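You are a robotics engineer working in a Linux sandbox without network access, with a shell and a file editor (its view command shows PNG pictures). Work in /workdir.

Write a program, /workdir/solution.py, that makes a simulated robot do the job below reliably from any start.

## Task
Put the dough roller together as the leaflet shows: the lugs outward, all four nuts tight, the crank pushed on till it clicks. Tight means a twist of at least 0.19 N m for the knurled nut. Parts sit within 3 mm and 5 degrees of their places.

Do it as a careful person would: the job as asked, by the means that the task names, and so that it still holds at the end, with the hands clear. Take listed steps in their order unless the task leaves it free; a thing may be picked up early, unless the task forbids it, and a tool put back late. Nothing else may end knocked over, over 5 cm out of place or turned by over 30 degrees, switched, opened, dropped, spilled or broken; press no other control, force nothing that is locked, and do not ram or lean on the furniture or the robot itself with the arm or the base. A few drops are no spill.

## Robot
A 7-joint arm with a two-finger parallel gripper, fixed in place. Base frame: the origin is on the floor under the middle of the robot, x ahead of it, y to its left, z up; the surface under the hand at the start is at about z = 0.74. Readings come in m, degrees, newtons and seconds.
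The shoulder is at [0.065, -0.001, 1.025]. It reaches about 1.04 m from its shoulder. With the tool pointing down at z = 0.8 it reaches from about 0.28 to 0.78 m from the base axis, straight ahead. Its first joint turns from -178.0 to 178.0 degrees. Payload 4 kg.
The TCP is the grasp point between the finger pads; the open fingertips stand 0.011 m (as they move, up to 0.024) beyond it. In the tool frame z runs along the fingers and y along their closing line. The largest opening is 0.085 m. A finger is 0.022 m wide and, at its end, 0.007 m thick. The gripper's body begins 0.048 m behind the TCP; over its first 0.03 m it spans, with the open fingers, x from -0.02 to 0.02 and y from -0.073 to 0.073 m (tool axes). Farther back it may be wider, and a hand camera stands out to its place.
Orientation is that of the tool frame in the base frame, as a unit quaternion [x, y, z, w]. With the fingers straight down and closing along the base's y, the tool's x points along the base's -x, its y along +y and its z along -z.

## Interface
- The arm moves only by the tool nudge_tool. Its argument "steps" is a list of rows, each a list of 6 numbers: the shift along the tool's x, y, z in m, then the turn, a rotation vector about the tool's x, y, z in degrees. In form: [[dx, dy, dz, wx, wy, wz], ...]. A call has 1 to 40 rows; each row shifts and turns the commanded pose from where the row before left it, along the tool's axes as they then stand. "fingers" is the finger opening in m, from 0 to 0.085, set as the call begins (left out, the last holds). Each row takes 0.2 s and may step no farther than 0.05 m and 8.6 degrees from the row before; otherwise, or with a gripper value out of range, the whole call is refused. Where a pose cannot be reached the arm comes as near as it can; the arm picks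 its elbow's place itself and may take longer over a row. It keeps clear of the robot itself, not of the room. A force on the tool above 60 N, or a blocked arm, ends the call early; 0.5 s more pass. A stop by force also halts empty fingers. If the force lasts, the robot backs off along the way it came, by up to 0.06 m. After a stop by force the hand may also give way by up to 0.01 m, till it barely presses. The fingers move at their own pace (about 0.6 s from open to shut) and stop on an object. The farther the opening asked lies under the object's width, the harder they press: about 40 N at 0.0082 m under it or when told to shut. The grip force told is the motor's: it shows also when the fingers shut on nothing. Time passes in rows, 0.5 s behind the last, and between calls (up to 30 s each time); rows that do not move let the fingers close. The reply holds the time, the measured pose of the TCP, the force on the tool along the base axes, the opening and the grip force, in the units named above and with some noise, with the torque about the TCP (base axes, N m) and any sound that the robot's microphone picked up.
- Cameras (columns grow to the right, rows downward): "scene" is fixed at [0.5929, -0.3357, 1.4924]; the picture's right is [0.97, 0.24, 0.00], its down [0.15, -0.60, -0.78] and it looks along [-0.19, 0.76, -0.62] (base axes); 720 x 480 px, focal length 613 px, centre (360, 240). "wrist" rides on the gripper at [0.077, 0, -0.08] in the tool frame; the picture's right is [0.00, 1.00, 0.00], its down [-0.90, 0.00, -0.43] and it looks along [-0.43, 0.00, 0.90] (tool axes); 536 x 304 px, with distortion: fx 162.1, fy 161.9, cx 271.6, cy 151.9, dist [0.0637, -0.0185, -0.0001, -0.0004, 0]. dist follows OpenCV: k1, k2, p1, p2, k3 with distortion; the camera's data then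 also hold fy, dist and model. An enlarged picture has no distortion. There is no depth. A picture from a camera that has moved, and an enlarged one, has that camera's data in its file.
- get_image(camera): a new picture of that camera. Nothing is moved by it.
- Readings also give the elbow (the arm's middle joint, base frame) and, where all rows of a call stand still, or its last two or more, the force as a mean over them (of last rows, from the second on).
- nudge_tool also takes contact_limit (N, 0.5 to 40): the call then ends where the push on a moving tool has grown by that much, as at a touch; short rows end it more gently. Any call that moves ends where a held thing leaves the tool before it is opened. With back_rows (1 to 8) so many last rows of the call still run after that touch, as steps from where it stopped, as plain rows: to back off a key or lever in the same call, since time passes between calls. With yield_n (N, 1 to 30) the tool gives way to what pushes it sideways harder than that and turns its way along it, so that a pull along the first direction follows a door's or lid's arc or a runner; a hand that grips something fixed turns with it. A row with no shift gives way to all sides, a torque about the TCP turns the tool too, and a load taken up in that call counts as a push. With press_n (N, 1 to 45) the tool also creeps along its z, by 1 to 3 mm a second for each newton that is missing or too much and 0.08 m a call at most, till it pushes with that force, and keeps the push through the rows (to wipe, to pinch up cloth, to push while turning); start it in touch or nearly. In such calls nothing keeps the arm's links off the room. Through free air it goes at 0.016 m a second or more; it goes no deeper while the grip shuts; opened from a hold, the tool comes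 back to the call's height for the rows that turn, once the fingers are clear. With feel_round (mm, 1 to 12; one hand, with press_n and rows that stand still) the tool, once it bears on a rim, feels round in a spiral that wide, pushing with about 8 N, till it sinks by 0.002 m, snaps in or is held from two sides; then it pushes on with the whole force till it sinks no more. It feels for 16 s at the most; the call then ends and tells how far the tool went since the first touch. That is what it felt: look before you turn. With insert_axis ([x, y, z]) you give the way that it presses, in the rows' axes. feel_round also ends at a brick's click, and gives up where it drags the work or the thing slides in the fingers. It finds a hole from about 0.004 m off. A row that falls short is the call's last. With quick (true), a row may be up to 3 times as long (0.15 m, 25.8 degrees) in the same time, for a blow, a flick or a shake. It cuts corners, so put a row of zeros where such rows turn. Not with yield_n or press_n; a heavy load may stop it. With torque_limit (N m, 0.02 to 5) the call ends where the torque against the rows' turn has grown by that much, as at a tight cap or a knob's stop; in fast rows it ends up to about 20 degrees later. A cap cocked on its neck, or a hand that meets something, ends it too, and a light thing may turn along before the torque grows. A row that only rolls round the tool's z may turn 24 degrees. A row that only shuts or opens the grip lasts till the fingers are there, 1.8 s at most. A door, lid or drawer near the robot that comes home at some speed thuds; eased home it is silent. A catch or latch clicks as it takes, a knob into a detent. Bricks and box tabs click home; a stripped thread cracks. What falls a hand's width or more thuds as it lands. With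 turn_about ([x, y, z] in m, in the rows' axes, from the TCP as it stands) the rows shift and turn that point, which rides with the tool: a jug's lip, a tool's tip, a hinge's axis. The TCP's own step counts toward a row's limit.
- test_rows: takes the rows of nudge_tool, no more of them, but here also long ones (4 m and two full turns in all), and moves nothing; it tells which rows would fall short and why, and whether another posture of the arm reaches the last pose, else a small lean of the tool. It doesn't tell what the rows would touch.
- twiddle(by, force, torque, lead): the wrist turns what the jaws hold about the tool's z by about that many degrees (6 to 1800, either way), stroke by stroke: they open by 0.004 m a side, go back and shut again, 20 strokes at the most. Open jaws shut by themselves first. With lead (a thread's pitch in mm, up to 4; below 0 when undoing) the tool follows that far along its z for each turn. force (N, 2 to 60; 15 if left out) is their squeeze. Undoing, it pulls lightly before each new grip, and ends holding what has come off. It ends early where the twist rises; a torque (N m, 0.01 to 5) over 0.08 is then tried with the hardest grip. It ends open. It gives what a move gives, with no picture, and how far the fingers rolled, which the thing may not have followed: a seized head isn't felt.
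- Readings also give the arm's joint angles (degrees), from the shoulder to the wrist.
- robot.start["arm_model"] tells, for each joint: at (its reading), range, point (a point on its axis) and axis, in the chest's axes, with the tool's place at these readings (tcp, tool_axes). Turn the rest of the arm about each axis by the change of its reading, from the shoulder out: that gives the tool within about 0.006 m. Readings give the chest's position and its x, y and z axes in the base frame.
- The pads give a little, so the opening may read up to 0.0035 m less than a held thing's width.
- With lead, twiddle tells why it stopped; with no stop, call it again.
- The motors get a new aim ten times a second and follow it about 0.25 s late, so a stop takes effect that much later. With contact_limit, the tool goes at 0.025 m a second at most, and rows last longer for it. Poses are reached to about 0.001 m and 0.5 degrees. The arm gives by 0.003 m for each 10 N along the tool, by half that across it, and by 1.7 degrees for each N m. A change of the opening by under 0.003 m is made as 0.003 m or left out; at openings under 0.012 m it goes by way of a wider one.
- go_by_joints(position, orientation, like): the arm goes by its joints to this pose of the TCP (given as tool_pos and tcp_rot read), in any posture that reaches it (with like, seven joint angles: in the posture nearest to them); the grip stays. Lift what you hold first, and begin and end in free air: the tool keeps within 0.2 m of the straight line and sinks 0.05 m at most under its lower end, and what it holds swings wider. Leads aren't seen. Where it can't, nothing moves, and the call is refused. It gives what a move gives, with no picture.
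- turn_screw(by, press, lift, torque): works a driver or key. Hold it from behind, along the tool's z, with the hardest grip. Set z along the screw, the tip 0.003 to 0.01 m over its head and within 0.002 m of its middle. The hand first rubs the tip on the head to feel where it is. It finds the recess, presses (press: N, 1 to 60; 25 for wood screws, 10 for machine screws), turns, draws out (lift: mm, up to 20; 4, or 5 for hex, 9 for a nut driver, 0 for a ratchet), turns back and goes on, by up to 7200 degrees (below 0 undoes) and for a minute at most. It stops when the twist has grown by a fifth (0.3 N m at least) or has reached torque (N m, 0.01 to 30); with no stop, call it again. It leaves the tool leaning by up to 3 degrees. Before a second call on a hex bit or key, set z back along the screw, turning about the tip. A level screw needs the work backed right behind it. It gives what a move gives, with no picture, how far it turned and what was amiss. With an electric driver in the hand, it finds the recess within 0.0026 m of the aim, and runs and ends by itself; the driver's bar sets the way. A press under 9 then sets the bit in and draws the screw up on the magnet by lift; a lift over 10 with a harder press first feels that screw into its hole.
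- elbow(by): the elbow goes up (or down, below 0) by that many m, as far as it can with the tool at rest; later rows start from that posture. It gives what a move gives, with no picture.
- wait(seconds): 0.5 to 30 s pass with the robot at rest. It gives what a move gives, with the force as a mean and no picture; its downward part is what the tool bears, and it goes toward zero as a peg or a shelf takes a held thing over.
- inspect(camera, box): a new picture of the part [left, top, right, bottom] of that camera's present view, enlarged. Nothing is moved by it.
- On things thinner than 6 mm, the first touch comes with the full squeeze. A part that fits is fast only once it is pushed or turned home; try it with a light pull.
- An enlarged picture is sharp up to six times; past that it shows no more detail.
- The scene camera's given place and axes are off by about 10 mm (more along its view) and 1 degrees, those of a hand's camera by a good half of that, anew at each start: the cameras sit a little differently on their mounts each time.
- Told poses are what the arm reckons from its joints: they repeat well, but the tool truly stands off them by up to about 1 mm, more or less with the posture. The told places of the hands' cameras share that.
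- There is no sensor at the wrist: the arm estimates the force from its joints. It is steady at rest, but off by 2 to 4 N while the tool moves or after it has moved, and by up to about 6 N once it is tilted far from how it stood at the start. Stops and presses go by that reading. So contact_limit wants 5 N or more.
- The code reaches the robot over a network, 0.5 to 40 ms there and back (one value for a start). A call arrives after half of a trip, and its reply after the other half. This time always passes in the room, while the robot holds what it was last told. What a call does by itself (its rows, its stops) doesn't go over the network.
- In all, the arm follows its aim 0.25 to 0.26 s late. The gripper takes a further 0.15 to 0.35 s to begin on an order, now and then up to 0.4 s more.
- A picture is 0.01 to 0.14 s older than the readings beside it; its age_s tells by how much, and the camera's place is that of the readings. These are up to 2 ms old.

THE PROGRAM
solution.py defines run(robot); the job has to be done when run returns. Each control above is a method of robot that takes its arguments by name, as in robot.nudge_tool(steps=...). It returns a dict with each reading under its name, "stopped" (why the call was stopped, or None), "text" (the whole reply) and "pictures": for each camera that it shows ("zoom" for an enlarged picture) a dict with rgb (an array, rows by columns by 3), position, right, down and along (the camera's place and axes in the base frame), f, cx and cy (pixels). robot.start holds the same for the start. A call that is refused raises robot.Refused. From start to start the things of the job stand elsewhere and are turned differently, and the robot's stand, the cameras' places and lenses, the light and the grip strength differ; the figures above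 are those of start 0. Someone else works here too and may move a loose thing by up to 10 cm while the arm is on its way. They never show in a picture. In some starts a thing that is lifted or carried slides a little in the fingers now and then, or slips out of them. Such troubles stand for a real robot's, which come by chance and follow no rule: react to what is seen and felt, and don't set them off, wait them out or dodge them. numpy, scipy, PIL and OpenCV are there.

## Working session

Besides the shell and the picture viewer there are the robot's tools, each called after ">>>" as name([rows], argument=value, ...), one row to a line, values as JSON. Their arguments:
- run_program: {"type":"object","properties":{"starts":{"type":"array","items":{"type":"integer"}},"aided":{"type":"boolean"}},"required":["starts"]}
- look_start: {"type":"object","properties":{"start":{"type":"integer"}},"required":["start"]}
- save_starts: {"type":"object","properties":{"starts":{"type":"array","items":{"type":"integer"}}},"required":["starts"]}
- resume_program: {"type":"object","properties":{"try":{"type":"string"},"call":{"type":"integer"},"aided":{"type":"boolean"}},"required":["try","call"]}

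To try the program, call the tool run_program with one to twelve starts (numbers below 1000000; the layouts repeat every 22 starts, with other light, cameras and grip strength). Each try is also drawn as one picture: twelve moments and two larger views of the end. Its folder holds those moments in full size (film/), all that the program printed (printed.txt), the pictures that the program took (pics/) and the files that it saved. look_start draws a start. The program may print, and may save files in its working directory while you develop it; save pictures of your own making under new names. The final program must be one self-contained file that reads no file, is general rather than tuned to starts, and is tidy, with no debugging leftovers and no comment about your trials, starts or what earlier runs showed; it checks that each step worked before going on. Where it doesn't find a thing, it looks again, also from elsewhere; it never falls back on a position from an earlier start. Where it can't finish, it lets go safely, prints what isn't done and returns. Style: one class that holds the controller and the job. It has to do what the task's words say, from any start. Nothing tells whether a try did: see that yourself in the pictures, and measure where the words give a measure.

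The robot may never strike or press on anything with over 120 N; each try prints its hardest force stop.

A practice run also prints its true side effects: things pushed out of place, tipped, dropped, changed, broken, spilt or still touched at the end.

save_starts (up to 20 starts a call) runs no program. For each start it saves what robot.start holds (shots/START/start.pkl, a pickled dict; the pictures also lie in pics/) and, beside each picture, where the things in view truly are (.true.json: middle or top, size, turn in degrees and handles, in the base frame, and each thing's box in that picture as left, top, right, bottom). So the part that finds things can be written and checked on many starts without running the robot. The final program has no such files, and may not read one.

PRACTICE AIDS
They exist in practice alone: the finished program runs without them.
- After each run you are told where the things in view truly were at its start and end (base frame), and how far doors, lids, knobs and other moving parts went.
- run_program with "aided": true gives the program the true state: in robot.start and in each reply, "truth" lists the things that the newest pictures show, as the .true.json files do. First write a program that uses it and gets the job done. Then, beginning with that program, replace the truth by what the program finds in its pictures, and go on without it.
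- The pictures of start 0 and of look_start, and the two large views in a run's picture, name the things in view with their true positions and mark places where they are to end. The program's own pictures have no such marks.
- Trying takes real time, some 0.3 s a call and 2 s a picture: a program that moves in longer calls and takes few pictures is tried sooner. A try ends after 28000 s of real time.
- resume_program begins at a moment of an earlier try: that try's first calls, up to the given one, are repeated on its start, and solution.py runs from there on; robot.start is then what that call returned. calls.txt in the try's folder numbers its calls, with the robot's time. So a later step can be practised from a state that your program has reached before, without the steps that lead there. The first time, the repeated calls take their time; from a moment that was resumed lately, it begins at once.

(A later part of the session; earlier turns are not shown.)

```bash
cd /workdir && cat src/d_vision.py
```

```text
# ---------------------------------------------------------------- pictures

def make_view(picture):
    """A picture without distortion, with its camera's told pose."""
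    rgb = np.asarray(picture["rgb"], np.uint8)
    f, cx, cy = picture["f"], picture["cx"] - 0.5, picture["cy"] - 0.5
    if picture.get("dist") is not None:
        lens = np.array([[f, 0, cx], [0, picture.get("fy", f), cy], [0, 0, 1]])
        ideal = np.array([[f, 0, cx], [0, f, cy], [0, 0, 1]])
        rgb = cv2.undistort(rgb, lens, np.array(picture["dist"], float), None, ideal)
    told = shift(*picture["position"])
    u, _, v = np.linalg.svd(np.column_stack([picture["right"], picture["down"], picture["along"]]))
    told[:3, :3] = u @ v
    lab = cv2.cvtColor(rgb.astype(np.float32) / 255, cv2.COLOR_RGB2Lab)
    return Record(rgb=rgb, lab=cv2.GaussianBlur(lab, (0, 0), 0.7) * np.float32([1, 1.5, 1.5]), f=f,
                  centre=np.array([cx, cy]), size=np.array(rgb.shape[1::-1]), told=told, pose=told,
                  blockers=[], hand=None, table=None, colours=None)


def ramp(values, low, high):
    return np.clip((values - low) / (high - low), 0, 1)


def paint(view, table=None):
    """Gives each pixel its share of each of COLOURS, judged against the table's colour."""
    logs = np.log(cv2.GaussianBlur(view.rgb.astype(np.float32), (0, 0), 0.8) + 8)
    tone = np.dstack([logs[..., 0] - logs[..., 1], logs[..., 2] - logs[..., 1], logs[..., 1]])
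    expected, slack = ((0.09, -0.23), 0.13) if table is None else (table[:2], 0.05)
    tan = (np.abs(tone[..., :2] - expected) < slack).all(2)
    if tan.mean() > 0.08:
        table = np.median(tone[tan], axis=0)
    view.table = np.array([0.09, -0.23, 4.9]) if table is None else table
    warm, blue, light = np.moveaxis(tone - view.table.astype(np.float32), 2, 0)
    green = ramp(-warm, 0.17, 0.35)
    red = ramp(warm, 0.35, 0.6) * ramp(blue, -0.3, -0.1)
    plain = (1 - green) * (1 - red)
    brass = ramp(-blue - 0.8 * warm, 0.15, 0.35) * plain
    grey = ramp(blue, 0.05, 0.12) * plain
    wood = ramp(warm, 0.06, 0.13) * ramp(-blue, 0.03, 0.12) * plain * (1 - brass)
    view.colours = np.dstack([green, red, brass, grey * ramp(light, -0.8, -0.5),
                              grey * ramp(-light, 0.3, 0.55), wood])
    view.bare = (np.abs(warm) < 0.07) & (np.abs(blue) < 0.08)
    return view


def project(view, points):
    """Pixels of points given in the camera's frame."""
    return view.centre + view.f * points[..., :2] / np.maximum(points[..., 2:], 0.005)


def cast(view, pixels, height):
    """Where the rays through these pixels meet the level plane at that height."""
    pixels = np.asarray(pixels, float)
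    rays = np.concatenate([(pixels - view.centre) / view.f, np.ones(pixels.shape[:-1] + (1,))], -1)
    rays = rays @ view.pose[:3, :3].T
    return view.pose[:3, 3] + rays * (height - view.pose[2, 3]) / np.minimum(rays[..., 2:], -1e-3)


def visible_edges(shape, pose, view, most=400, border=3, blocked=True):
    """The shape's edge points that show in the view, with their pixels and edge normals."""
    relative = inverse(view.pose) @ pose
    eye = inverse(relative)[:3, 3]
    sight = eye - shape.points
    sight /= np.linalg.norm(sight, axis=1, keepdims=True)
    left, right = (shape.left * sight).sum(1), (shape.right * sight).sum(1)
    outline = (left > 0) != (right > 0)
    seen = carry(relative, shape.points)
    pixels = project(view, seen)
    along = project(view, seen + shape.tangents @ relative[:3, :3].T * 1e-4) - pixels
    length = np.linalg.norm(along, axis=1) * 1e4
    keep = outline | (shape.sharp & (np.minimum(left, right) > 0.12))
    keep &= (seen[:, 2] > 0.02) & (pixels > border).all(1) & (pixels < view.size - 1 - border).all(1)
    keep &= length * seen[:, 2] > 0.25 * view.f
    index = np.flatnonzero(keep)
    if len(index):
        run = np.cumsum(length[index] * shape.lengths[index])
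        index = index[np.unique((run / max(2.0, run[-1] / (1.5 * most))).astype(int), return_index=True)[1]]
        index = index[~hidden(shape, shape.points[index], eye)]
    camera = view.pose[:3, 3]
    ray = carry(pose, shape.middle) - camera
    for other, place in view.blockers if blocked else ():
        aside = carry(place, other.middle) - camera
        aside -= ray * np.clip(aside @ ray / (ray @ ray), 0, 1)
        if len(index) and np.linalg.norm(aside) < shape.radius + other.radius:
            back = inverse(place)
            index = index[~hidden(other, carry(back @ pose, shape.points[index]), carry(back, camera))]
    normals = along[index, ::-1] * (1, -1) * 1e4 / length[index, None]
    outward = (shape.left[index] + shape.right[index]) @ relative[:3, :3].T
    normals[((project(view, seen[index] + outward * 1e-4) - pixels[index]) * normals).sum(1) < 0] *= -1
    return Record(points=shape.points[index], pixels=pixels[index], normals=normals,
                  outline=outline[index], scale=view.f / seen[index, 2], index=index)


def sample(image, pixels):
    return cv2.remap(image, pixels.astype(np.float32), None, cv2.INTER_LINEAR, borderMode=cv2.BORDER_REPLICATE)


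def edge_peaks(view, edges, reach, count=3):
    """The strongest colour steps along each edge normal: offsets in pixels, and strengths."""
    steps = np.arange(-reach - 2, reach + 3)
    line = edges.pixels[:, None] + steps[None, :, None] * edges.normals[:, None]
    side = (edges.normals[:, ::-1] * (1.2, -1.2))[:, None]
    colours = sum(sample(view.lab, line + k * side) for k in (-1, 0, 1)) / 3
    slope = np.linalg.norm(colours[:, 2:] - colours[:, :-2], axis=2)
    before, at, after = slope[:, :-2], slope[:, 1:-1], slope[:, 2:]
    peaks = np.where((at >= before) & (at > after), at, 0.0)
    offsets = steps[2:-2] + 0.5 * (before - after) / np.minimum(before - 2 * at + after, -1e-6)
    best = np.argsort(-peaks, axis=1)[:, :count]
    return np.take_along_axis(offsets, best, 1), np.take_along_axis(peaks, best, 1)


def fit_edges(shape, views, place, spread, reaches, start=None, most=400):
    """Finds the numbers x for which the shape's edges meet those of the pictures.

    place(x, view) gives the poses of the shape and of the camera; spread is how far each number is
    expected to lie from zero; reaches are the search widths of the rounds. Also gives the share of
    the edge points that found an edge, and the count of edge points.
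    """
    spread = np.asarray(spread, float)
    x = np.zeros(len(spread)) if start is None else np.array(start, float)

    def across(numbers, view, edges):
        pose, camera = place(numbers, view)
        pixels = project(view, carry(inverse(camera) @ pose, edges.points))
        return ((pixels - edges.pixels) * edges.normals).sum(1)

    share, total = 0.0, 0
    for reach in reaches:
        matches = []
        for view in views:
            pose, view.pose = place(x, view)
            edges = visible_edges(shape, pose, view, most)
            if len(edges.points) >= 6:
                pixels = int(np.clip(np.ceil(reach * np.median(edges.scale)), 2, 45))
                matches.append((view, edges, pixels, *edge_peaks(view, edges, pixels)))
        if not matches:
            return x, 0.0, 0
        slopes = [np.column_stack([across(x + step, view, edges) for step in np.diag(spread * 1e-3)]) * 1e3
                  for view, edges, *_ in matches]
        move = np.zeros(len(x))
        for narrowing in (0.7, 0.5, 0.35, 0.25):
            normal, pull, met = np.eye(len(x)), -(x / spread + move), []
            for (view, edges, pixels, offsets, strengths), slope in zip(matches, slopes):
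                misses = offsets - (slope @ move)[:, None]
                trust = strengths ** 2 / (strengths ** 2 + 36)
                weights = trust / (1 + (misses / max(0.7, pixels * narrowing)) ** 2) ** 2
                pick = np.arange(len(misses)), (weights * np.sqrt(strengths)).argmax(1)
                weight = weights[pick] * np.where(edges.outline, 1.0, 0.5)
                normal += slope.T @ (slope * weight[:, None])
                pull += slope.T @ (weight * misses[pick])
                near = np.abs(misses) < np.maximum(1.2, 0.35 * MM * edges.scale)[:, None]
                met.append((trust * near).max(1))
            move += np.linalg.solve(normal, pull)
        x = x + move * spread
        met = np.concatenate(met)
        share, total = met.mean(), len(met)
    for view in views:
        view.pose = place(x, view)[1]
    return x, share, total


def colour_match(shape, pose, view):
    """How well the shape's outline has its own colour inside and another outside (0 to 1)."""
    edges = visible_edges(shape, pose, view, 200)
    if edges.outline.sum() < 6:
        return 0.0
    step = (np.maximum(1.5, shape.inset * edges.scale)[:, None] * edges.normals)[edges.outline]
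    own = shape.colours[edges.index][edges.outline]
    inside, outside = (view.colours[(*np.clip(edges.pixels[edges.outline] + way * step, 0, view.size - 1)
                                     .round().astype(int).T[::-1], own)] for way in (-1, 1))
    return float(np.mean(inside * (1 - 0.7 * outside)))


def slide_templates(shape, view, poses, radius, grain):
    """Slides the shape, in each of these poses, over the picture; gives (score, pose) best first."""
    depth = carry(inverse(view.pose) @ poses[0], shape.middle)[2]
    if depth < 0.03:
        return []
    zoom = min(1.0, depth / view.f / grain)
    lab = cv2.resize(view.lab, None, fx=zoom, fy=zoom, interpolation=cv2.INTER_AREA)
    colours = [cv2.resize(layer, lab.shape[1::-1], interpolation=cv2.INTER_AREA) for layer in cv2.split(view.colours)]
    dx, dy = (cv2.Sobel(lab, cv2.CV_32F, *order, scale=0.25) for order in ((1, 0), (0, 1)))
    maps = []
    for angle in np.arange(8) * np.pi / 8:
        along = np.linalg.norm(dx * np.cos(angle) + dy * np.sin(angle), axis=2)
        beside = np.linalg.norm(dy * np.cos(angle) - dx * np.sin(angle), axis=2)
        step = np.maximum(along - beside, 0)
        maps.append(cv2.GaussianBlur(step / (step + 8), (0, 0), 0.8))
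    reach = int(np.ceil(radius * view.f * zoom / depth))
    maps = np.pad(np.array(maps + colours).astype(np.float32),
                  ((0, 0), (reach + 4,) * 2, (reach + 4,) * 2))
    windows = np.lib.stride_tricks.sliding_window_view(maps, (2 * reach + 1,) * 2, axis=(1, 2))

    def total(layers, pixels):
        columns, rows = (pixels + 4).round().astype(int).T
        return windows[layers, rows, columns].sum(0)

    found = []
    for pose in poses:
        edges = visible_edges(shape, pose, view, 90)
        rim_points = edges.outline
        if rim_points.sum() < 10:
            continue
        pixels = (edges.pixels + 0.5) * zoom - 0.5
        ways = np.round(np.arctan2(edges.normals[:, 1], edges.normals[:, 0]) * 8 / np.pi).astype(int) % 8
        own, step = 8 + shape.colours[edges.index][rim_points], 1.5 * edges.normals[rim_points]
        score = total(ways, pixels) / (len(ways) + 10) + 0.6 * (
            total(own, pixels[rim_points] - step) - 0.7 * total(own, pixels[rim_points] + step)) / (len(own) + 10)
        row, column = np.unravel_index(score.argmax(), score.shape)
        middle = carry(pose, shape.middle)
        pixel = project(view, carry(inverse(view.pose), middle)) + (np.array([column, row]) - reach) / zoom
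        found.append((score.max(), shift(*cast(view, pixel, middle[2]) - middle) @ pose))
    return sorted(found, key=lambda entry: -entry[0])


def fit_lying(shape, pose, views, reaches, askew=False):
    """Fits a shape that lies level, or else askew; gives its pose and a mark from 0 to 1."""
    middle = shift(*carry(pose, shape.middle))
    lift, tip = (0.004, 0.08) if askew else (0.0005, 1e-5)

    def place(x, view):
        return middle @ twist(x) @ inverse(middle) @ pose, view.pose

    x, share, count = fit_edges(shape, views, place, [0.005, 0.005, lift, tip, tip, 0.1], reaches)
    pose = place(x, views[0])[0]
    colour = np.mean([colour_match(shape, pose, view) for view in views])
    return pose, float(np.sqrt(share * colour) * count / (count + 10))


def best_depth(shape, pose, views):
    """Moves a pose along the first picture's line of sight till the shape has its colours in the others."""
    ray = unit(carry(pose, shape.middle) - views[0].pose[:3, 3])
    steps = np.arange(-0.04, 0.041, 0.002)
    points = carry(pose, shape.points) + steps[:, None, None] * ray
    scores = -abs(steps)
    for view in views[1:]:
        columns, rows = np.clip(project(view, carry(inverse(view.pose), points)), 0, view.size - 1).round().astype(int).T
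        scores += view.colours[rows, columns, shape.colours[:, None]].mean(0)
    return shift(*ray * steps[np.convolve(scores, np.ones(3), "same").argmax()]) @ pose


def locate(shape, views, poses, radius, grain=0.001, tries=3, askew=False):
    """Fits of a lying shape within radius of these poses, as (pose, mark), the best first."""
    fits, tried = [(poses[0], 0.0)], []
    reaches = np.array([4, 3, 2, 1.5, 1, 0.7] if askew else [3, 2, 1, 0.7]) * grain
    for _, pose in slide_templates(shape, views[0], poses, radius, grain):
        if all(gap(pose, other)[1] > 20 or gap(pose, other)[0] > 8 * grain + 0.4 * askew * shape.radius for other in tried):
            tried.append(pose)
            fits.append(fit_lying(shape, best_depth(shape, pose, views) if askew and views[1:] else pose, views, reaches, askew))
            if len(tried) == tries:
                break
    return sorted(fits, key=lambda fit: -fit[1])


def in_sight(shape, pose, view):
    """The share of a shape's edges that is neither hidden nor out of the picture."""
    return len(visible_edges(shape, pose, view, 10000).index) / max(
        1, len(visible_edges(shape, pose, view, 10000, -10000, blocked=False).index))


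def evidence(shape, pose, view, mark):
    """Weighs a fit's mark by the length of the edges that show, so that shapes can be compared."""
    edges = visible_edges(shape, pose, view, 10000)
    return (mark - 0.3) * np.maximum(shape.lengths[edges.index], 2 / edges.scale).sum()


def colour_at(view, points, colours, but=None):
    """The share of these colours at these points; None if the picture has no clear sight of them all."""
    seen = carry(inverse(view.pose), points)
    pixels = project(view, seen)
    if seen[:, 2].min() < 0.05 or (np.abs(pixels / view.size - 0.5) > 0.48).any():
        return None
    for other, place in view.blockers:
        back = inverse(place)
        if place is not but and hidden(other, carry(back, points), carry(back, view.pose[:3, 3])).any():
            return None
    columns, rows = pixels.round().astype(int).T
    return sum(view.colours[rows, columns, COLOURS.index(colour)].mean() for colour in colours)


def is_missing(shape, pose, view):
    """Whether the picture has a clear sight of a part's place, and lacks the part's colour there."""
    corners = carry(pose, shape.corners[0])
    middle = corners.mean(0)
    share = colour_at(view, middle + (corners - middle) * 0.5, shape.tints[:1], pose)
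    return share is not None and share < 0.12 and np.linalg.norm(middle - view.pose[:3, 3]) < 0.6


def roller_kind(pose, view):
    """Tells the rollers apart by the long shaft end; None if its place is out of sight."""
    points = np.array([(x, y, 0) for x in range(116, 146, 3) for y in (-2, 0, 2)]) * MM
    share = colour_at(view, carry(pose, points), ("pale", "black"))
    return None if share is None else "driving roller" if share > 0.4 else "idle roller"


def cover(view, shape, pose, tints=COLOURS):
    """The pixels that a shape's solids of these colours cover, and a rim round them."""
    mask = np.zeros(view.size[::-1], np.uint8)
    for corners, tint in zip(shape.corners, shape.tints):
        seen = carry(inverse(view.pose) @ pose, corners)
        if tint in tints and (seen[:, 2] > 0.005).any():
            cv2.fillConvexPoly(mask, cv2.convexHull(np.clip(project(view, seen), -1e4, 1e4).round().astype(np.int32)), 1)
    return cv2.dilate(mask, np.ones((5, 5), np.uint8)) > 0


def unexplained(view, colour):
    """The pixels of a colour that the known things do not account for."""
    mask = view.colours[..., COLOURS.index(colour)] > 0.5
    for shape, pose in view.blockers:
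        mask &= ~cover(view, shape, pose, set(COLOURS) - {"green", "wood"} | {colour})
    return mask


def blobs(view, colour, height, whole=True, bare=0.1):
    """Unexplained patches of a colour, as (middle at that height, area), the largest first.

    whole leaves out those that run into the hand or out of the picture; bare is the least share of
    the table's colour round a patch.
    """
    mask = unexplained(view, colour)
    mask = cv2.morphologyEx(mask.astype(np.uint8), cv2.MORPH_CLOSE, np.ones((3, 3), np.uint8))
    _, labels, stats, centres = cv2.connectedComponentsWithStats(mask)
    edge = np.pad(np.zeros(view.size[::-1] - 4, bool), 2, constant_values=True)
    if view.hand:
        edge |= cv2.dilate(cover(view, *view.hand).astype(np.uint8), np.ones((5, 5), np.uint8)) > 0
    cut = set(labels[edge]) if whole else ()
    found = []
    for label, ((left, top, wide, high, area), centre) in enumerate(zip(stats, centres)):
        if label and label not in cut and area >= 8:
            middle = cast(view, centre, height)
            ray = np.linalg.norm(middle - view.pose[:3, 3])
            if ray < 2.5 and view.bare[max(0, top - 20):top + high + 20, max(0, left - 20):left + wide + 20].mean() >= bare:
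                found.append((middle, area * carry(inverse(view.pose), middle)[2] ** 3 / ray / view.f ** 2))
    return sorted(found, key=lambda entry: -entry[1])


def triangulate(ray, colour, views):
    """Of the points along a line of sight, the first at which other pictures show a patch of that colour too."""
    scores = np.linspace(0.2, 0, len(ray))
    for view in views:
        patches = cv2.GaussianBlur(unexplained(view, colour).astype(np.float32), (0, 0), 3)
        scores += sample(patches, project(view, carry(inverse(view.pose), ray))[None])[0]
    return ray[scores.argmax()]
```

```bash
cd /workdir && cat src/e_plan.py
```

```text
# ---------------------------------------------------------------- the arm

def measure_arm(start):
    model = start["arm_model"]
    points = np.array(model["point"] + [model["tcp"]]) + start["chest position"]
    upper, fore, hand = np.linalg.norm(np.diff(points[1::2], axis=0), axis=1)
    limits = np.array(model["range"]) + np.array([8, 6, 6, 6, 6, 5, 12])[:, None] * (1, -1)
    return Record(shoulder=np.r_[points[0, :2], points[1, 2]], upper=upper, fore=fore, hand=hand, limits=limits)


def posture(arm, tool):
    """The joint angles that reach a tool pose with the elbow up, or None."""
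    way = tool[:3, 3] - arm.hand * tool[:3, 2] - arm.shoulder
    span = np.linalg.norm(way)
    cosine = (span ** 2 - arm.upper ** 2 - arm.fore ** 2) / (2 * arm.upper * arm.fore)
    if abs(cosine) >= 1 or np.hypot(*way[:2]) < 0.19:
        return None
    bend = np.arccos(cosine)
    pitch = np.arccos(way[2] / span) - np.arctan2(arm.fore * np.sin(bend), arm.upper + arm.fore * cosine)
    swing, pitch, bend = heading(way), np.degrees(pitch), np.degrees(bend)
    rest = (turn("z", swing) @ turn("y", pitch + bend))[:3, :3].T @ tool[:3, :3]
    side, fold, roll = heading(rest[:, 2]), angle_between(rest[:, 2], UP), heading(rest[2] * (1, -1, 0))
    if abs(side) > 90:
        side, fold, roll = side + 180, -fold, roll + 180
    joints = wrap(np.array([swing, pitch, 0, bend, -side, fold, -roll]))
    return joints if ((joints > arm.limits[:, 0]) & (joints < arm.limits[:, 1])).all() else None


def tool_at(arm, joints):
    pose = shift(*arm.shoulder)
    for (twist_by, fold_by), length in zip(np.reshape(joints[:6], (3, 2)) * [(1, 1), (-1, 1), (-1, 1)],
                                           (arm.upper, arm.fore, arm.hand)):
        pose = pose @ turn("z", twist_by) @ turn("y", fold_by) @ shift(z=length)
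    return pose @ turn("z", 180 - joints[6])


def strain(arm, tool, turning=False):
    """How awkward a tool pose is for the arm, where the wrist may have to turn a nut; infinite out of reach."""
    joints = posture(arm, tool)
    if joints is None:
        return np.inf
    roll = 0.1 * abs(joints[6] - 80) if turning else 0.03 * abs(joints[6])
    return (0.15 * angle_between(tool[:3, 2], -UP) + roll + 0.6 * max(0, 35 - joints[3])
            + 0.4 * max(0, 20 - abs(joints[5])))


def link_points(arm, tool, joints):
    """Points along the middle of the wrist and the forearm."""
    wrist = tool[:3, 3] - arm.hand * tool[:3, 2]
    elbow = arm.shoulder + arm.upper * (turn("z", joints[0]) @ turn("y", joints[1]))[:3, 2]
    return np.vstack([wrist + 0.03 * tool[:3, 2], np.linspace(wrist, elbow, 10)])


def way_up(arm, tool, legs, top):
    """Tool poses along these legs and then up to the height top, keeping within reach; or None."""
    poses = [tool]
    for leg in legs:
        poses.append(shift(*leg) @ poses[-1])
    if any(posture(arm, pose) is None for pose in poses):
        return None
    while poses[-1][2, 3] < top - MM:
        raised = shift(z=min(0.03, top - poses[-1][2, 3])) @ poses[-1]
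        outward = unit((raised[:3, 3] - arm.hand * raised[:3, 2] - arm.shoulder) * (1, 1, 0))
        for step in np.r_[0:-0.05:-0.004, 0.004:0.03:0.004]:
            joints = posture(arm, shift(*outward * step) @ raised)
            if joints is not None and joints[3] > 20:
                break
        else:
            return None
        poses.append(shift(*outward * step) @ raised)
    return poses


def room_along(arm, poses, bodies, obstacles, enough):
    """The least distance of the forearm and of bodies that ride on the tool from the obstacles."""
    least = enough
    for a, b in zip(poses[:1] + poses, poses):
        for tool, (shape, pose) in product(between(a, b, 0.008), bodies):
            least = clearance(shape, tool @ pose, obstacles, least)
            if least <= 0:
                return least
    for tool in poses:
        points = link_points(arm, tool, posture(arm, tool))
        for shape, pose in obstacles:
            if shape.radius > 0.15:
                least = min(least, distances(shape, carry(inverse(pose), points)).min() - 0.05)
    return least


def wriggle(arm, part, grip, obstacles):
    """Short legs along the roomiest way by which the hand, with or without a part, gets up out of a tight place."""
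    tool, hand = part.pose @ grip.pose, hand_shape(round(grip.width + 6))
    across = unit(tool[:3, 1] * (1, 1, 0))
    steps = np.array([0.009 * across, 0.009 * np.cross(UP, across), 0.006 * UP])
    heap, seen = [(-6, 0, [(0, 0, 0)])], set()
    while heap and len(seen) < 3000:
        worst, _, cells = heappop(heap)
        if cells[-1][2] >= 24:
            return list(np.diff(cells, axis=0) @ steps)
        for move in product((0, -1, 1), (0, -1, 1), (1, 0)):
            cell = tuple(np.add(cells[-1], move))
            if cell[2] and cell not in seen:
                seen.add(cell)
                moved = shift(*cell @ steps)
                joints = posture(arm, moved @ tool)
                if joints is not None and joints[3] > 15 and clearance(hand, moved @ tool, [(part.shape, part.pose)], MM) > 0.5 * MM:
                    room = int(min(clearance(hand, moved @ tool, obstacles, 6.5 * MM),
                                   clearance(part.shape, moved @ part.pose, obstacles, 6.5 * MM) + MM) / MM)
                    if room >= 2:
                        heappush(heap, (max(worst, -room), -cell[2], cells + [cell]))
    return None


# ---------------------------------------------------------------- grips, seats and rests

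def grip_lines(kind):
    """Where a part can be pinched: (middle and closing line as a pose's origin and y, width in mm,
    how far the fingertips go past the middle in mm, cost, whether the part can be fitted so)."""
    def at(x, y, z):
        return shift(x * MM, y * MM, z * MM)

    along_x, along_z = turn("z", 90), turn("x", 90)
    if kind in BLOCKS:
        height, lug_low, lug_high = BLOCKS[kind]
        lug = (lug_low + lug_high) / 2
        return [(at(8.9, 0, lug) @ along_x, 44.2, 6, 0, True), (at(27.2, 0, lug), 14.9, 4.5, 14, True),
                (at(0, 0, height / 2), 36, 6, 8, False), (at(0, 0, height / 2) @ along_z, height, 6, 8, False)]
    if kind in ROLLERS:
        return [(at(-2, 0, 0) @ turn("x", spin), 44, 6.5, 0, True) for spin in np.arange(0, 180, 5.625)]
    if kind == "nut":
        return [(at(0, 0, 10.4) @ turn("z", spin), 26.2, 4.3, 0, True) for spin in range(0, 180, 15)]
    if kind == "bridge":
        return [(at(0, y, 6) @ along_x, 22, 1.5, abs(y) / 6, abs(y) < 30) for y in (0, -24, 24, -36, 36)] + [
            (at(0, 0, 6) @ along_z, 12, 4.5, 0, False)]
    return [(at(21.6, 33, 0) @ along_x, 8.1, 8, 3, False), (at(21.6, 33, 0) @ along_z, 12.4, 7, 3, False)] + [
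        (at(*middle, 0) @ turn("x", spin), 24.1, 8, cost, cost < 5 and spin == 0)
        for middle, cost in (((4.5, 0), 0), ((1.5, 0), 2), ((45, 65.8), 10)) for spin in range(0, 180, 30)]


def rise_for(opening, tool, table):
    """How far the tool has to rise to keep the fingertips off the table."""
    return max(0, table + 2 * MM - lowest(hand_shape(round(opening)), tool))


def grips_for(kind, pose, table, askew=False):
    """The grips on a lying part that keep the fingertips off the table; pose is the tool's in the part."""
    found = []
    for (line, width, beyond, cost, fits), flip, pitch in product(grip_lines(kind), (0, 180), range(0, 360, 5)):
        tool = pose @ line @ turn("x", flip) @ turn("y", pitch)
        slant = 0 if kind in ROLLERS else abs(tool[2, 1])
        if tool[2, 2] > -0.42 or slant > (0.75 if askew else 0.2):
            continue
        tool = tool @ shift(z=(beyond - 11 - finger_rise(width)) * MM)
        up = unit(UP - tool[2, 1] * tool[:3, 1])
        rise = rise_for(width, tool, table) / up[2]
        if rise > 9 * MM:
            continue
        held = inverse(pose) @ shift(*up * rise) @ tool
        skew = angle_between(held[:3, 2], -UP) if kind == "nut" else 0
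        unseen = max(0, -carry(inverse(held), shape_of(kind).middle)[0])
        found.append(Record(pose=held, width=width, cost=cost + 30 * slant + (rise + 0.8 * unseen) / MM,
                            fits=fits and skew < 11, skew=skew))
    return found


def seats_for(kind):
    """For each part of a kind its seat in the frame, and its way in (backward from the seat, in mm)."""
    sides = [shift(-CHEEK * MM) @ turn("z", 180), shift(CHEEK * MM)]
    if kind == "nut":
        return [(side @ shift(0, y * MM, 0.168), (0, 0, 18)) for side in sides for y in (-STUD, STUD)]
    if kind == "crank":
        return [(shift((SHAFT_END - BORE) * MM, 0, 0.090), (BORE + 4, 0, 0))]
    height, entry = {"bush": (70, 90), "driving roller": (90, 78), "spacer": (90, 70), "idle roller": (136, 32),
                     "pressure block": (136, 27), "bridge": (POST_TOP, 30)}[kind]
    return [(side @ shift(z=height * MM), (0, 0, entry)) for side in ([np.eye(4)] if kind in ROLLERS else sides)]


def twins(kind):
    """The turns of a part in its seat that come to the same."""
    axis, step = {"nut": ("z", 15), "bridge": ("z", 180), "crank": ("x", 10), "driving roller": ("x", 22.5),
                  "idle roller": ("x", 22.5)}.get(kind, ("z", 360))
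    return [turn(axis, angle) for angle in np.arange(0, 360, step)]


def grounded(shape, pose):
    """The pose, turned like this one, in which a shape stands on the origin."""
    return shift(*-carry(pose, shape.middle)[:2], -lowest(shape, pose)) @ pose


def rests(kind):
    """The ways in which a part can lie on the table, the upright one first."""
    if kind in BLOCKS:
        turns = [np.eye(4), turn("x", 90), turn("x", -90), turn("y", -90), turn("x", 180)]
    elif kind in ROLLERS:
        turns = [turn("y", 1.3)]
    else:
        turns = [turn("x", angle) for angle in {"nut": (0, 90, 180), "bridge": (0, 90), "crank": (0, 180)}[kind]]
    return [grounded(shape_of(kind), pose) for pose in turns]


def lying_poses(kind, spot, table, level):
    """Poses in which a part may lie at a spot: upright, in its other rests, or askew on something."""
    shape = shape_of(kind)
    lying = [shift(z=CRADLE_AXIS * MM)] * (kind in ROLLERS) + rests(kind)
    poses = [shift(*spot[:2], table) @ turn("z", yaw) @ rest for rest in lying[:1 if level else None]
             for yaw in ([0] if kind == "nut" and abs(rest[2, 2]) > 0.9 else range(0, 360, 4 if kind in ROLLERS else 9))]
    if level:
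        return poses
    if kind in ROLLERS:
        turns = [turn("z", yaw) @ turn("y", tilt) for yaw in range(0, 360, 4) for tilt in (-24, -12, 0, 12, 24)]
    else:
        turns = [twist(np.r_[0, 0, 0, vector]) for vector in Rotation.random(400 if kind == "nut" else 3000, 0).as_rotvec()]
    return poses + [shift(*spot) @ turned @ shift(*-shape.middle) for turned in turns]
```

```bash
cd /workdir && sed -n 1,470p src/f_job.py
```

```text
# ---------------------------------------------------------------- the job

STEPS = ("bush", "driving roller", "spacer", "idle roller", "pressure block", "bridge", "nut", "crank")
PATCHES = (("pale", 2.5e-3, 2.5e-2, tuple(ROLLERS)), ("pale", 2e-4, 4e-3, ("spacer",)),
           ("green", 2.5e-4, 4e-3, ("bridge", "crank")), ("brass", 2e-4, 3e-3, ("bush",)),
           ("red", 2e-4, 3e-3, ("pressure block",)), ("black", 1.3e-4, 1.6e-3, ("nut",)))
STATIONS = ((-0.3, -0.03), (0.28, -0.03), (0.12, 0.22), (0.0, -0.17), (-0.14, 0.17), (0.36, 0.2), (-0.42, -0.16),
            (0.36, -0.17))
SLIDES = [(across, along, pitch) for across, along in ((0, 0), (0, 6), (-6, 2), (6, 2)) for pitch in (-14, 0, 14)]
CRUISE, AMPLE, SURE = 0.33, 6 * MM, 0.45
PITCH, THREAD = 1 * MM, 6.4 * MM


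def thing(kind, pose, askew=False):
    return Record(kind=kind, shape=shape_of(kind), pose=pose, askew=askew, regrips=0)


def doubt(kinds):
    """How far the middle of a part may lie from that of its patch of colour."""
    return 0.06 if kinds[0] in ROLLERS or "crank" in kinds else 0.025


def place_for(pose, entry, cost=0.0, seat=None, turning=False):
    """Where a part may be let go, the way in (backward from there), and the seat in which it then ends."""
    return Record(pose=pose, entry=entry, cost=cost, seat=seat, turning=turning)


class DoughRollerJob:
    """Controller and job. A step that goes wrong raises RuntimeError; the part is then tried anew."""

    def __init__(self, robot):
        self.robot = robot
        self.arm = measure_arm(robot.start)
        self.frame = self.held = self.put = None
        self.fixed, self.loose, self.ground, self.way = [], [], [], []
        self.mishap, self.unfound, self.clicked = None, set(), False
        self.read(robot.start)
        self.lens = robot.start["pictures"]["wrist"]
        self.camera = inverse(self.tool) @ make_view(self.lens).told
        self.mount = np.eye(4)
        self.table, self.table_colour = 0.74, None

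    # ------------------------------------------------------------ moving

    def read(self, reply):
        """Takes in the readings of a call; tells why the call stopped early, if it did."""
        self.reply = reply
        for line in reply["text"].splitlines():
            if line.startswith("heard"):
                self.clicked = "pop" not in line and (self.clicked or "snap" in line or "click" in line)
        self.tool = shift(*reply["tool_pos"])
        self.tool[:3, :3] = Rotation.from_quat(reply["tcp_rot"]).as_matrix()
        self.aim = self.tool
        if self.held and reply["opening"] / MM < self.held.grip.width - 6:
            kind, self.held = self.held.kind, None
            self.mishap = self.tool[:3, 3] * (1, 1, 0) + self.table * UP
            if self.put and gap(self.tool, self.put.loaded[1])[0] > 0.1:
                self.put = None
            raise RuntimeError(f"the {kind} has left the fingers")
        return reply["stopped"]

    def follow(self, poses, step=0.03, **options):
        """Moves the tool through these poses; tells why it stopped early, if it did.

        Rows count from the commanded pose, which is not told: aim is a running guess at it.
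        """
        path = [self.aim]
        for pose in poses:
            path += between(path[-1], pose, step)
        moves = [inverse(a) @ b for a, b in zip(path, path[1:])]
        rows = [[*map(float, move[:3, 3]), *map(float, np.degrees(rotation_vector(move)))] for move in moves]
        for first in range(0, len(rows), 40):
            stop = self.read(self.robot.nudge_tool(steps=rows[first:first + 40], **options))
            if stop:
                return stop
        distance, angle = gap(path[-1], self.tool)
        if distance < 0.003 and angle < 1.5:
            self.aim = blend(path[-1], self.tool, 0.45)
        return None

    def move(self, poses, step=0.03, **options):
        """Moves through free air, and checks that the tool got there."""
        stop = self.follow(poses, step, **options)
        distance, angle = gap(self.tool, poses[-1])
        if distance > (0.003 if stop else 0.01) or angle > 4:
            raise RuntimeError(f"the hand did not get where it was to go ({stop})")

    def set_fingers(self, opening):
        aim = self.aim
        self.read(self.robot.nudge_tool(steps=[[0.0] * 6], fingers=float(min(opening, 85) * MM)))
        self.aim = aim

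    def leave(self):
        """Goes up the rest of the way that the hand is on."""
        if len(self.way) > 1:
            ahead = 1 + int(np.argmin([min(gap(pose, self.tool)[0] for pose in between(a, b, 0.003))
                                       for a, b in zip(self.way, self.way[1:])]))
            if ahead == 1 and gap(self.tool, self.way[1])[0] > 0.004:
                self.move([self.way[1]], 0.01)
            if len(self.way) > 2:
                self.move(self.way[max(ahead, 2):])
        self.way = []

    def back_out(self):
        """Gets the hand into free air after a mishap: by the way it came, or else straight up."""
        for _ in range(2):
            try:
                return self.leave()
            except (RuntimeError, self.robot.Refused) as trouble:
                print(f"backing out: {trouble}")
        self.way = []
        self.follow([shift(z=max(0.0, self.table + CRUISE - self.tool[2, 3])) @ self.tool], contact_limit=15)

    def hop(self, pose, joints, halvings=3):
        """Goes to a pose by the joints; where that is refused, by way of the posture halfway there."""
        try:
            return self.read(self.robot.go_by_joints(
                position=pose[:3, 3].tolist(), orientation=Rotation.from_matrix(pose[:3, :3]).as_quat().tolist(),
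                like=joints.tolist()))
        except self.robot.Refused:
            if not halvings:
                return self.follow([pose])
        middle = (joints + self.reply["joint angles"]) / 2
        while middle[1] > -30 and tool_at(self.arm, middle)[2, 3] < self.table + CRUISE:
            middle[1] -= 2
        return self.hop(tool_at(self.arm, middle), middle, halvings - 1) or self.hop(pose, joints, halvings - 1)

    def fly(self, way):
        """Goes to the top of a way."""
        self.leave()
        top, joints = way[-1], posture(self.arm, way[-1])
        if np.abs(joints - self.reply["joint angles"]).max() > 5:
            stop = self.hop(top, joints)
            if stop or gap(self.tool, top)[0] > 0.03:
                raise RuntimeError(f"the arm did not get across ({stop})")

    def descend(self, way, until=1):
        """Goes down a way, to its last stretch."""
        self.way = way
        if len(way) > until:
            self.move(way[until:][::-1])

    def go_before(self, way):
        """Goes to the beginning of a way's last stretch, from anywhere."""
        if gap(self.tool, way[1])[0] > 0.02:
            self.fly(way)
            self.descend(way)
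        else:
            self.way = way
            self.move([way[1]], 0.004)

    def settle(self, pose, back):
        """Comes to a pose again and again from a little way back, till the joints' friction is made up for."""
        for _ in range(5):
            self.move([shift(*back * 0.006) @ pose, pose], 0.002)
            miss = self.tool[:3, 3] - pose[:3, 3]
            if np.linalg.norm(np.cross(miss, back)) < 0.35 * MM and gap(self.tool, pose)[1] < 0.35:
                break

    # ------------------------------------------------------------ planning

    def obstacles(self, but=None):
        return [(item.shape, item.pose) for item in self.fixed + self.loose if item is not but]

    def plan_way(self, tool, choices, opening, but=None, load=None, beside=None):
        """The roomiest way up from a tool pose that begins with one of these choices of legs.

        load rides on the tool and must be clear after the first leg; beside stays where it is.
        """
        hand, obstacles = hand_shape(round(opening)), self.obstacles(but)
        best = None
        for legs in choices:
            poses = way_up(self.arm, tool, legs, self.table + CRUISE)
            if poses is None or lowest(hand, tool) < self.table + MM:
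                continue
            if beside and room_along(self.arm, poses[:3], [(hand, np.eye(4))], [beside], MM) < min(
                    0.4 * MM, clearance(hand, tool, [beside]) - 0.2 * MM):
                continue
            room = room_along(self.arm, poses, [(hand, np.eye(4))], obstacles, AMPLE)
            if room < (0.1 * MM if self.held else MM) or (best and room <= best.room):
                continue
            if load and room_along(self.arm, poses[1:], [load], obstacles, 2 * MM) < MM:
                continue
            best = Record(poses=poses, room=room, cost=1.2 * ((AMPLE - room) / MM) ** 2)
            if room >= AMPLE:
                break
        return best

    def plan_call(self, part, grip, place, slacks, lift=None, exit=None):
        """The ways of the empty and of the loaded hand to a part that lies, or is to lie, at place.

        slacks are by how much the empty fingers may be wider than the part (mm), the preferred first;
        lift and exit prescribe the first legs of the loaded and of the empty hand.
        """
        tool = place @ grip.pose
        back = -tool[:3, 2]
        taken = part is self.held
        if not taken and clearance(hand_shape(round(grip.width + 2)), tool, [(part.shape, place)], MM) < 0.3 * MM:
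            return None
        lifts = [lift] if lift else [[0.04 * UP], [0.012 * UP, 0.12 * back], [0.09 * UP]]
        exits = [exit] if exit else [[0.055 * back], [0.055 * UP], [0.055 * back, 0.08 * back]]
        loaded = self.plan_way(tool, lifts, grip.width, part, load=(part.shape, inverse(grip.pose)))
        for slack in slacks if loaded else ():
            empty = self.plan_way(tool, exits, grip.width + slack, part, beside=(part.shape, place))
            if empty:
                return Record(place=place, grip=grip, tool=tool, loaded=loaded.poses, empty=empty.poses,
                              opening=grip.width + slack, cost=max(loaded.cost, empty.cost) + slacks[0] - slack)
        return None

    def effort(self, place, grip):
        tool = place.pose @ grip.pose
        rise = np.inf if tool[2, 2] > -0.2 else rise_for(grip.width, tool, self.table)
        return np.inf if rise > 9 * MM else strain(self.arm, tool, place.turning) + place.cost + 2 * rise / MM

    def plan_put(self, part, grip, goal, bound=np.inf):
        """The best way to bring a part in this grip to one of the goal's places."""
        best = None
        costs = [self.effort(place, grip) for place in goal]
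        for rank, k in enumerate(np.argsort(costs)):
            if costs[k] >= bound - 1 or rank > (5 if best else 12):
                break
            rise = rise_for(grip.width, goal[k].pose @ grip.pose, self.table)
            call = self.plan_call(part, grip, shift(z=rise) @ goal[k].pose, (6,), [goal[k].entry])
            if call and call.cost + costs[k] < bound:
                best, call.goal = call, goal[k]
                bound = best.cost = call.cost + costs[k]
        return best

    def plan_carry(self, part, goal, bound=np.inf):
        """The best grip for taking a lying part to the goal."""
        best = None
        final = goal[0].seat is not None
        grips = [grip for grip in grips_for(part.kind, part.pose, self.table, part.askew) if grip.fits or not final]
        near = [grip.cost + 8 * grip.skew * final + strain(self.arm, part.pose @ grip.pose) for grip in grips]
        far = [min(self.effort(place, grip) for place in goal) if cost < np.inf else np.inf
               for grip, cost in zip(grips, near)]
        patience = 400
        for k in np.argsort(np.add(near, far)):
            patience -= 1
            if near[k] + far[k] >= bound or patience < 0:
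                break
            pick = self.plan_call(part, grips[k], part.pose, (12, 6))
            if pick:
                cost = near[k] + pick.cost
                put = self.plan_put(part, grips[k], goal, bound - cost)
                if put:
                    best = Record(part=part, grip=grips[k], pick=pick, goal=goal, final=final, cost=cost + put.cost)
                    bound, patience = best.cost - 3, max(30, 4 * best.cost)
        return best

    def seat_goal(self, kind, pose, entry):
        """The places in which a part counts as seated; if need be, a block slides the last bit by itself."""
        entry = self.frame.pose[:3, :3] @ np.array(entry) * MM
        seats = [self.frame.pose @ pose @ twin for twin in twins(kind)]
        return [place_for(shift(z=short) @ seat, entry - short * UP, short and 35 + short / MM, seat, kind == "nut")
                for seat in seats for short in ((0, 0.007, 0.014) if kind in ("bush", "spacer") else (0,))]

    def free_stands(self, part):
        """Roomy places on the table, among those where things have been seen standing, each turned every way."""
        hull = ConvexHull(np.array(self.ground)).equations
        grid = np.array([(x, y, 0) for x in np.arange(-0.5, 0.5, 0.025) for y in np.arange(-0.3, 0.3, 0.025)])
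        spots = carry(self.frame.pose, grid)
        spots = spots[(spots[:, :2] @ hull[:, :2].T + hull[:, 2]).max(1) < 0.01 - 0.5 * part.shape.radius]
        room = np.min([np.linalg.norm(spots[:, None, :2] - carry(pose, shape.probes[::3])[None, :, :2], axis=2).min(1)
                       - (0.04 if shape.high[2] > 0.1 else 0) for shape, pose in self.obstacles(part)], axis=0)
        room -= part.shape.radius
        costs = 60 * abs(np.linalg.norm(spots[:, :2] - self.arm.shoulder[:2], axis=1) - 0.5) + 400 * np.maximum(0, 0.05 - room)
        chosen = []
        for k in np.argsort(costs):
            if room[k] > 0 and all(np.linalg.norm(spots[k] - other) > 0.07 for other, _ in chosen):
                chosen.append((spots[k], costs[k]))
        return [(shift(*spot) @ turn("z", yaw), cost) for spot, cost in chosen[:5] for yaw in range(0, 360, 20)]

    def rest_goal(self, part):
        """Where to set a part down in any of its rests, or else turned as it is; a roller goes back where it lay."""
        if part.kind in ROLLERS:
            return [place_for(part.pose, 0.025 * UP, 300)] * (part is self.held)
        now = self.tool @ inverse(part.grip.pose) if part is self.held else part.pose
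        return [place_for(stand @ rest, 0.025 * UP, cost + 300 + 30 * rank) for stand, cost in self.free_stands(part)
                for rank, rest in enumerate(rests(part.kind) + [grounded(part.shape, now)])]

    def regrip_goals(self, part, seat):
        """Where to set a part down for a new grip: upright, so that it can go on to its seat; or turned halfway."""
        upright, *others = rests(part.kind)
        stands = self.free_stands(part)
        lying = shift(z=self.table) @ upright
        options = [grip for grip in grips_for(part.kind, lying, self.table) if grip.fits]
        hopes = [grip.cost + 8 * grip.skew + min(self.effort(place, grip) for place in seat) for grip in options]
        finals = []
        for k in np.argsort(hopes):
            if hopes[k] >= min([cost + 8 for _, cost in finals], default=np.inf) or len(finals) > 30:
                break
            put = self.plan_put(part, options[k], seat)
            if put:
                finals.append((options[k], options[k].cost + 8 * options[k].skew + put.cost))
        places, obstacles = [], self.obstacles(part)
        for stand, cost in stands:
            for total, k in sorted((strain(self.arm, stand @ upright @ grip.pose) + final, k)
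                                   for k, (grip, final) in enumerate(finals))[:4]:
                grip = finals[k][0]
                if total < np.inf and clearance(hand_shape(round(grip.width + 12)), stand @ upright @ grip.pose,
                                                obstacles) > AMPLE:
                    places.append(place_for(stand @ upright, 0.025 * UP, cost + total))
                    break
        halfway = [place_for(stand @ rest, 0.025 * UP, cost + 200) for stand, cost in stands for rest in others
                   if part.pose[2, 2] + 0.3 < rest[2, 2] < 0.5]
        return [goal for goal in (places, halfway) if goal]

    def plan_rescue(self, part):
        """The roomiest grip on a part in a tight place, to wriggle it out and set it down in the open."""
        obstacles, goal = self.obstacles(part), self.rest_goal(part)
        grips = [grip for grip in grips_for(part.kind, part.pose, self.table, part.askew)
                 if strain(self.arm, part.pose @ grip.pose) < 25]
        grips.sort(key=lambda grip: 0.2 * MM * grip.cost - clearance(hand_shape(round(grip.width + 6)),
                                                                     part.pose @ grip.pose, obstacles, 0.01))
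        for grip in grips[:20]:
            legs = self.plan_put(part, grip, goal) and wriggle(self.arm, part, grip, obstacles)
            pick = legs and self.plan_call(part, grip, part.pose, (6,), legs, legs)
            if pick:
                return Record(part=part, grip=grip, pick=pick, goal=goal, final=False, cost=pick.cost)
        return None

    def choose(self, kind, seat):
        """The best part of a kind and its grip: straight to the seat if that goes well, else to a new grip."""
        parts = [part for part in self.loose if part.kind == kind]
        best = None
        for part in parts:
            best = self.plan_carry(part, seat, best.cost if best else np.inf) or best
        if best is None or best.cost > 40 and not any(part.regrips for part in parts):
            for part in parts:
                for goal in self.regrip_goals(part, seat):
                    plan = self.plan_carry(part, goal, best.cost - 10 if best else np.inf)
                    if plan:
                        best = plan
                        break
        return best or next(filter(None, (self.plan_rescue(part) for part in parts if not part.regrips)), None)

    # ------------------------------------------------------------ looking

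    def picture(self, points=None):
        """A picture of the hand camera; given points, the part that shows them, enlarged."""
        if points is None:
            picture = self.robot.get_image(camera="wrist")["pictures"]["wrist"]
        else:
            seen = carry(inverse(self.tool @ self.camera @ self.mount), points)
            rays = np.clip(seen[:, :2] / np.maximum(seen[:, 2:], 0.02), -1.7, 1.7)
            square = (rays ** 2).sum(1, keepdims=True)
            k1, k2 = self.lens["dist"][:2]
            size = np.array(self.lens["rgb"].shape[1::-1], float)
            pixels = np.clip(rays * (1 + k1 * square + k2 * square ** 2) * self.lens["f"]
                             + (self.lens["cx"], self.lens["cy"]), 0, size)
            half = size / 2 * np.clip((np.ptp(pixels, axis=0) / size).max(), 1 / 5.9, 0.98)
            middle = np.clip((pixels.min(0) + pixels.max(0)) / 2, half, size - half)
            picture = self.robot.inspect(camera="wrist", box=np.r_[middle - half, middle + half].tolist())["pictures"]["zoom"]
        view = paint(make_view(picture), self.table_colour)
        view.pose, view.tool = view.told @ self.mount, view.told @ inverse(self.camera)
        view.hand = (hand_shape(round(self.held.grip.width if self.held else self.reply["opening"] / MM), False), view.tool)
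        view.blockers = [view.hand] + self.obstacles()
        if points is None:
            self.table_colour = view.table
        return view

    def around(self, point, radius):
        return point + radius * np.vstack([np.eye(3), -np.eye(3)])

    def go_and_face(self, point, distance, slopes=(0, 15, 30, 45), bearing=180, spin=0):
        """Points the camera at a point. Bearing (where the camera stands) and spin (where the picture's
        top is) count from the direction away from the robot. Tells whether there was a way."""
        outward = heading(point - self.arm.shoulder)
        for slope in slopes:
            along = -(turn("z", outward + bearing) @ turn("y", slope))[:3, 2]
            right = unit(np.cross(along, turn("z", outward + spin)[:3, 0]))
            camera = shift(*point - distance * along)
            camera[:3, :3] = np.column_stack([right, np.cross(along, right), along])
            tool = camera @ inverse(self.camera)
            way = strain(self.arm, tool) < 30 and self.plan_way(tool, [[]], 85)
            if way and tool[2, 3] > self.table + 0.24:
                self.fly(way.poses)
                self.descend(way.poses, 0)
                return True
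        return False

    def spot_frame(self, view):
        """The frame's rough pose in a picture, or None."""
        best = (None, 0.3)
        for middle, area in blobs(view, "green", self.table + 0.06, whole=False)[:3]:
            if area > 3e-3:
                poses = [shift(*middle[:2], self.table) @ turn("z", yaw) for yaw in range(0, 360, 5)]
                best = max(best, locate(shape_of("frame"), [view], poses, 0.13, 0.004)[0], key=lambda fit: fit[1])
        return best[0]

    def find_frame(self):
        """Finds the frame and the leaflet: in the scene picture, else by looking round with the hand camera."""
        view = paint(make_view(self.robot.get_image(camera="scene")["pictures"]["scene"]))
        rough = self.spot_frame(view)
        for azimuth in (0, 45, -45, 90, -90):
            if rough is None and self.go_and_face(carry(turn("z", azimuth), (0.55, 0, self.table)), 0.48):
                view = self.picture()
                rough = self.spot_frame(view)
        if rough is None:
            raise RuntimeError("the frame was not found")
        view.blockers.append((shape_of("frame"), rough))
        poses = [rough @ shift(x, 0.21) @ turn("z", yaw) for x in (-0.3, 0, 0.3) for yaw in range(-24, 25, 3)]
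        leaflet, mark = locate(shape_of("leaflet"), [view], poses, 0.16, 0.005)[0]
        self.calibrate(rough)
        if mark > 0.2:
            self.fixed.append(thing("leaflet", self.frame.pose @ inverse(rough) @ leaflet))

    def calibrate(self, rough):
        """Measures the frame's pose, and how the hand camera sits on its mount, from several sides."""
        shape = shape_of("frame")
        self.go_and_face(carry(rough, shape.middle), 0.36)
        pose = self.spot_frame(self.picture())
        if pose is None:
            raise RuntimeError("the hand camera did not find the frame")
        self.frame = thing("frame", pose)
        self.fixed.append(self.frame)
        views = []
        for distance, slopes, bearing, spin in ((0.36, (0, 15), 180, 0), (0.36, (35, 25, 15), 110, -30),
                                                (0.3, (5, 15, 25), 200, -100), (0.36, (35, 25, 15), 250, 30),
                                                (0.3, (5, 15, 25), 160, 100), (0.28, (10, 0), 0, 0)):
            if self.go_and_face(carry(pose, shape.middle), distance, slopes, bearing, spin):
                views.append(self.picture(carry(pose, shape.middle + (shape.vertices - shape.middle) * 1.15)))
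                views[-1].blockers = [views[-1].hand]

        def place(x, view):
            return pose @ twist(x[:6]), view.told @ twist(x[6:])

        spread = [0.01, 0.01, 0.002, 0.001, 0.001, 0.05] + [0.006] * 3 + [0.012] * 3
        x, share, _ = fit_edges(shape, views, place, spread, np.array([14, 10, 7, 5, 3, 2, 1, 1]) * MM)
        if share < 0.45:
            raise RuntimeError("the frame could not be measured")
        self.frame.pose, self.mount = pose @ twist(x[:6]), twist(x[6:])
        self.table = self.frame.pose[2, 3]
        self.ground = list(carry(self.frame.pose, shape.vertices)[:, :2])

    def support(self, shape, pose):
        """How far a shape hovers over the table or the things on it; below zero, how far it reaches into them."""
        return min(lowest(shape, pose) - self.table, clearance(shape, pose, self.obstacles()))

    def recognise(self, kinds, spot, views):
        """Enters the part of one of these kinds that the pictures show near a spot; with one picture, an upright one."""
        askew, found = len(views) > 1, []
        for kind in kinds:
            shape = shape_of(kind)
            fits = locate(shape, views, lying_poses(kind, spot, self.table, not askew), doubt(kinds),
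                          0.0015 if kind in ROLLERS else 0.0008, 24 if askew else 3, askew)
            for pose, mark in sorted(fits, key=lambda fit: 30 * askew * abs(self.support(shape, fit[0])) - fit[1]):
                if (mark > SURE and max(in_sight(shape, pose, view) for view in views) > 0.5
                        and self.support(shape, pose) > -0.005
                        and (kind not in ROLLERS or any(roller_kind(pose, view) == kind for view in views))):
                    if kind in ("spacer", "bridge") and pose[2, 2] < 0:
                        pose = pose @ shift(z=shape.high[2]) @ turn("x", 180)
                    found.append((sum(evidence(shape, pose, view, mark) for view in views), thing(kind, pose, askew)))
                    break
        if found:
            self.add(max(found, key=lambda entry: entry[0])[1])

    def picture_for(self, kinds, spot):
        return self.picture(self.around(spot, doubt(kinds) + max(shape_of(kind).radius for kind in kinds)))

    def look_closely(self, kind, ray):
        """Looks from several sides for a part that lies somewhere along a line of sight, any way up."""
        spot, wide, close = ray[0], [], []
        for slopes, bearing in (((30, 20), 90), ((30, 20), 270), ((0, 15, 30), 180), ((45, 35), 150), ((45, 35), 210)):
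            if len(close) < 3 and self.go_and_face(spot, 0.38, slopes, bearing):
                wide.append(self.picture())
                spot = triangulate(ray, COLOUR_OF[kind], wide)
```

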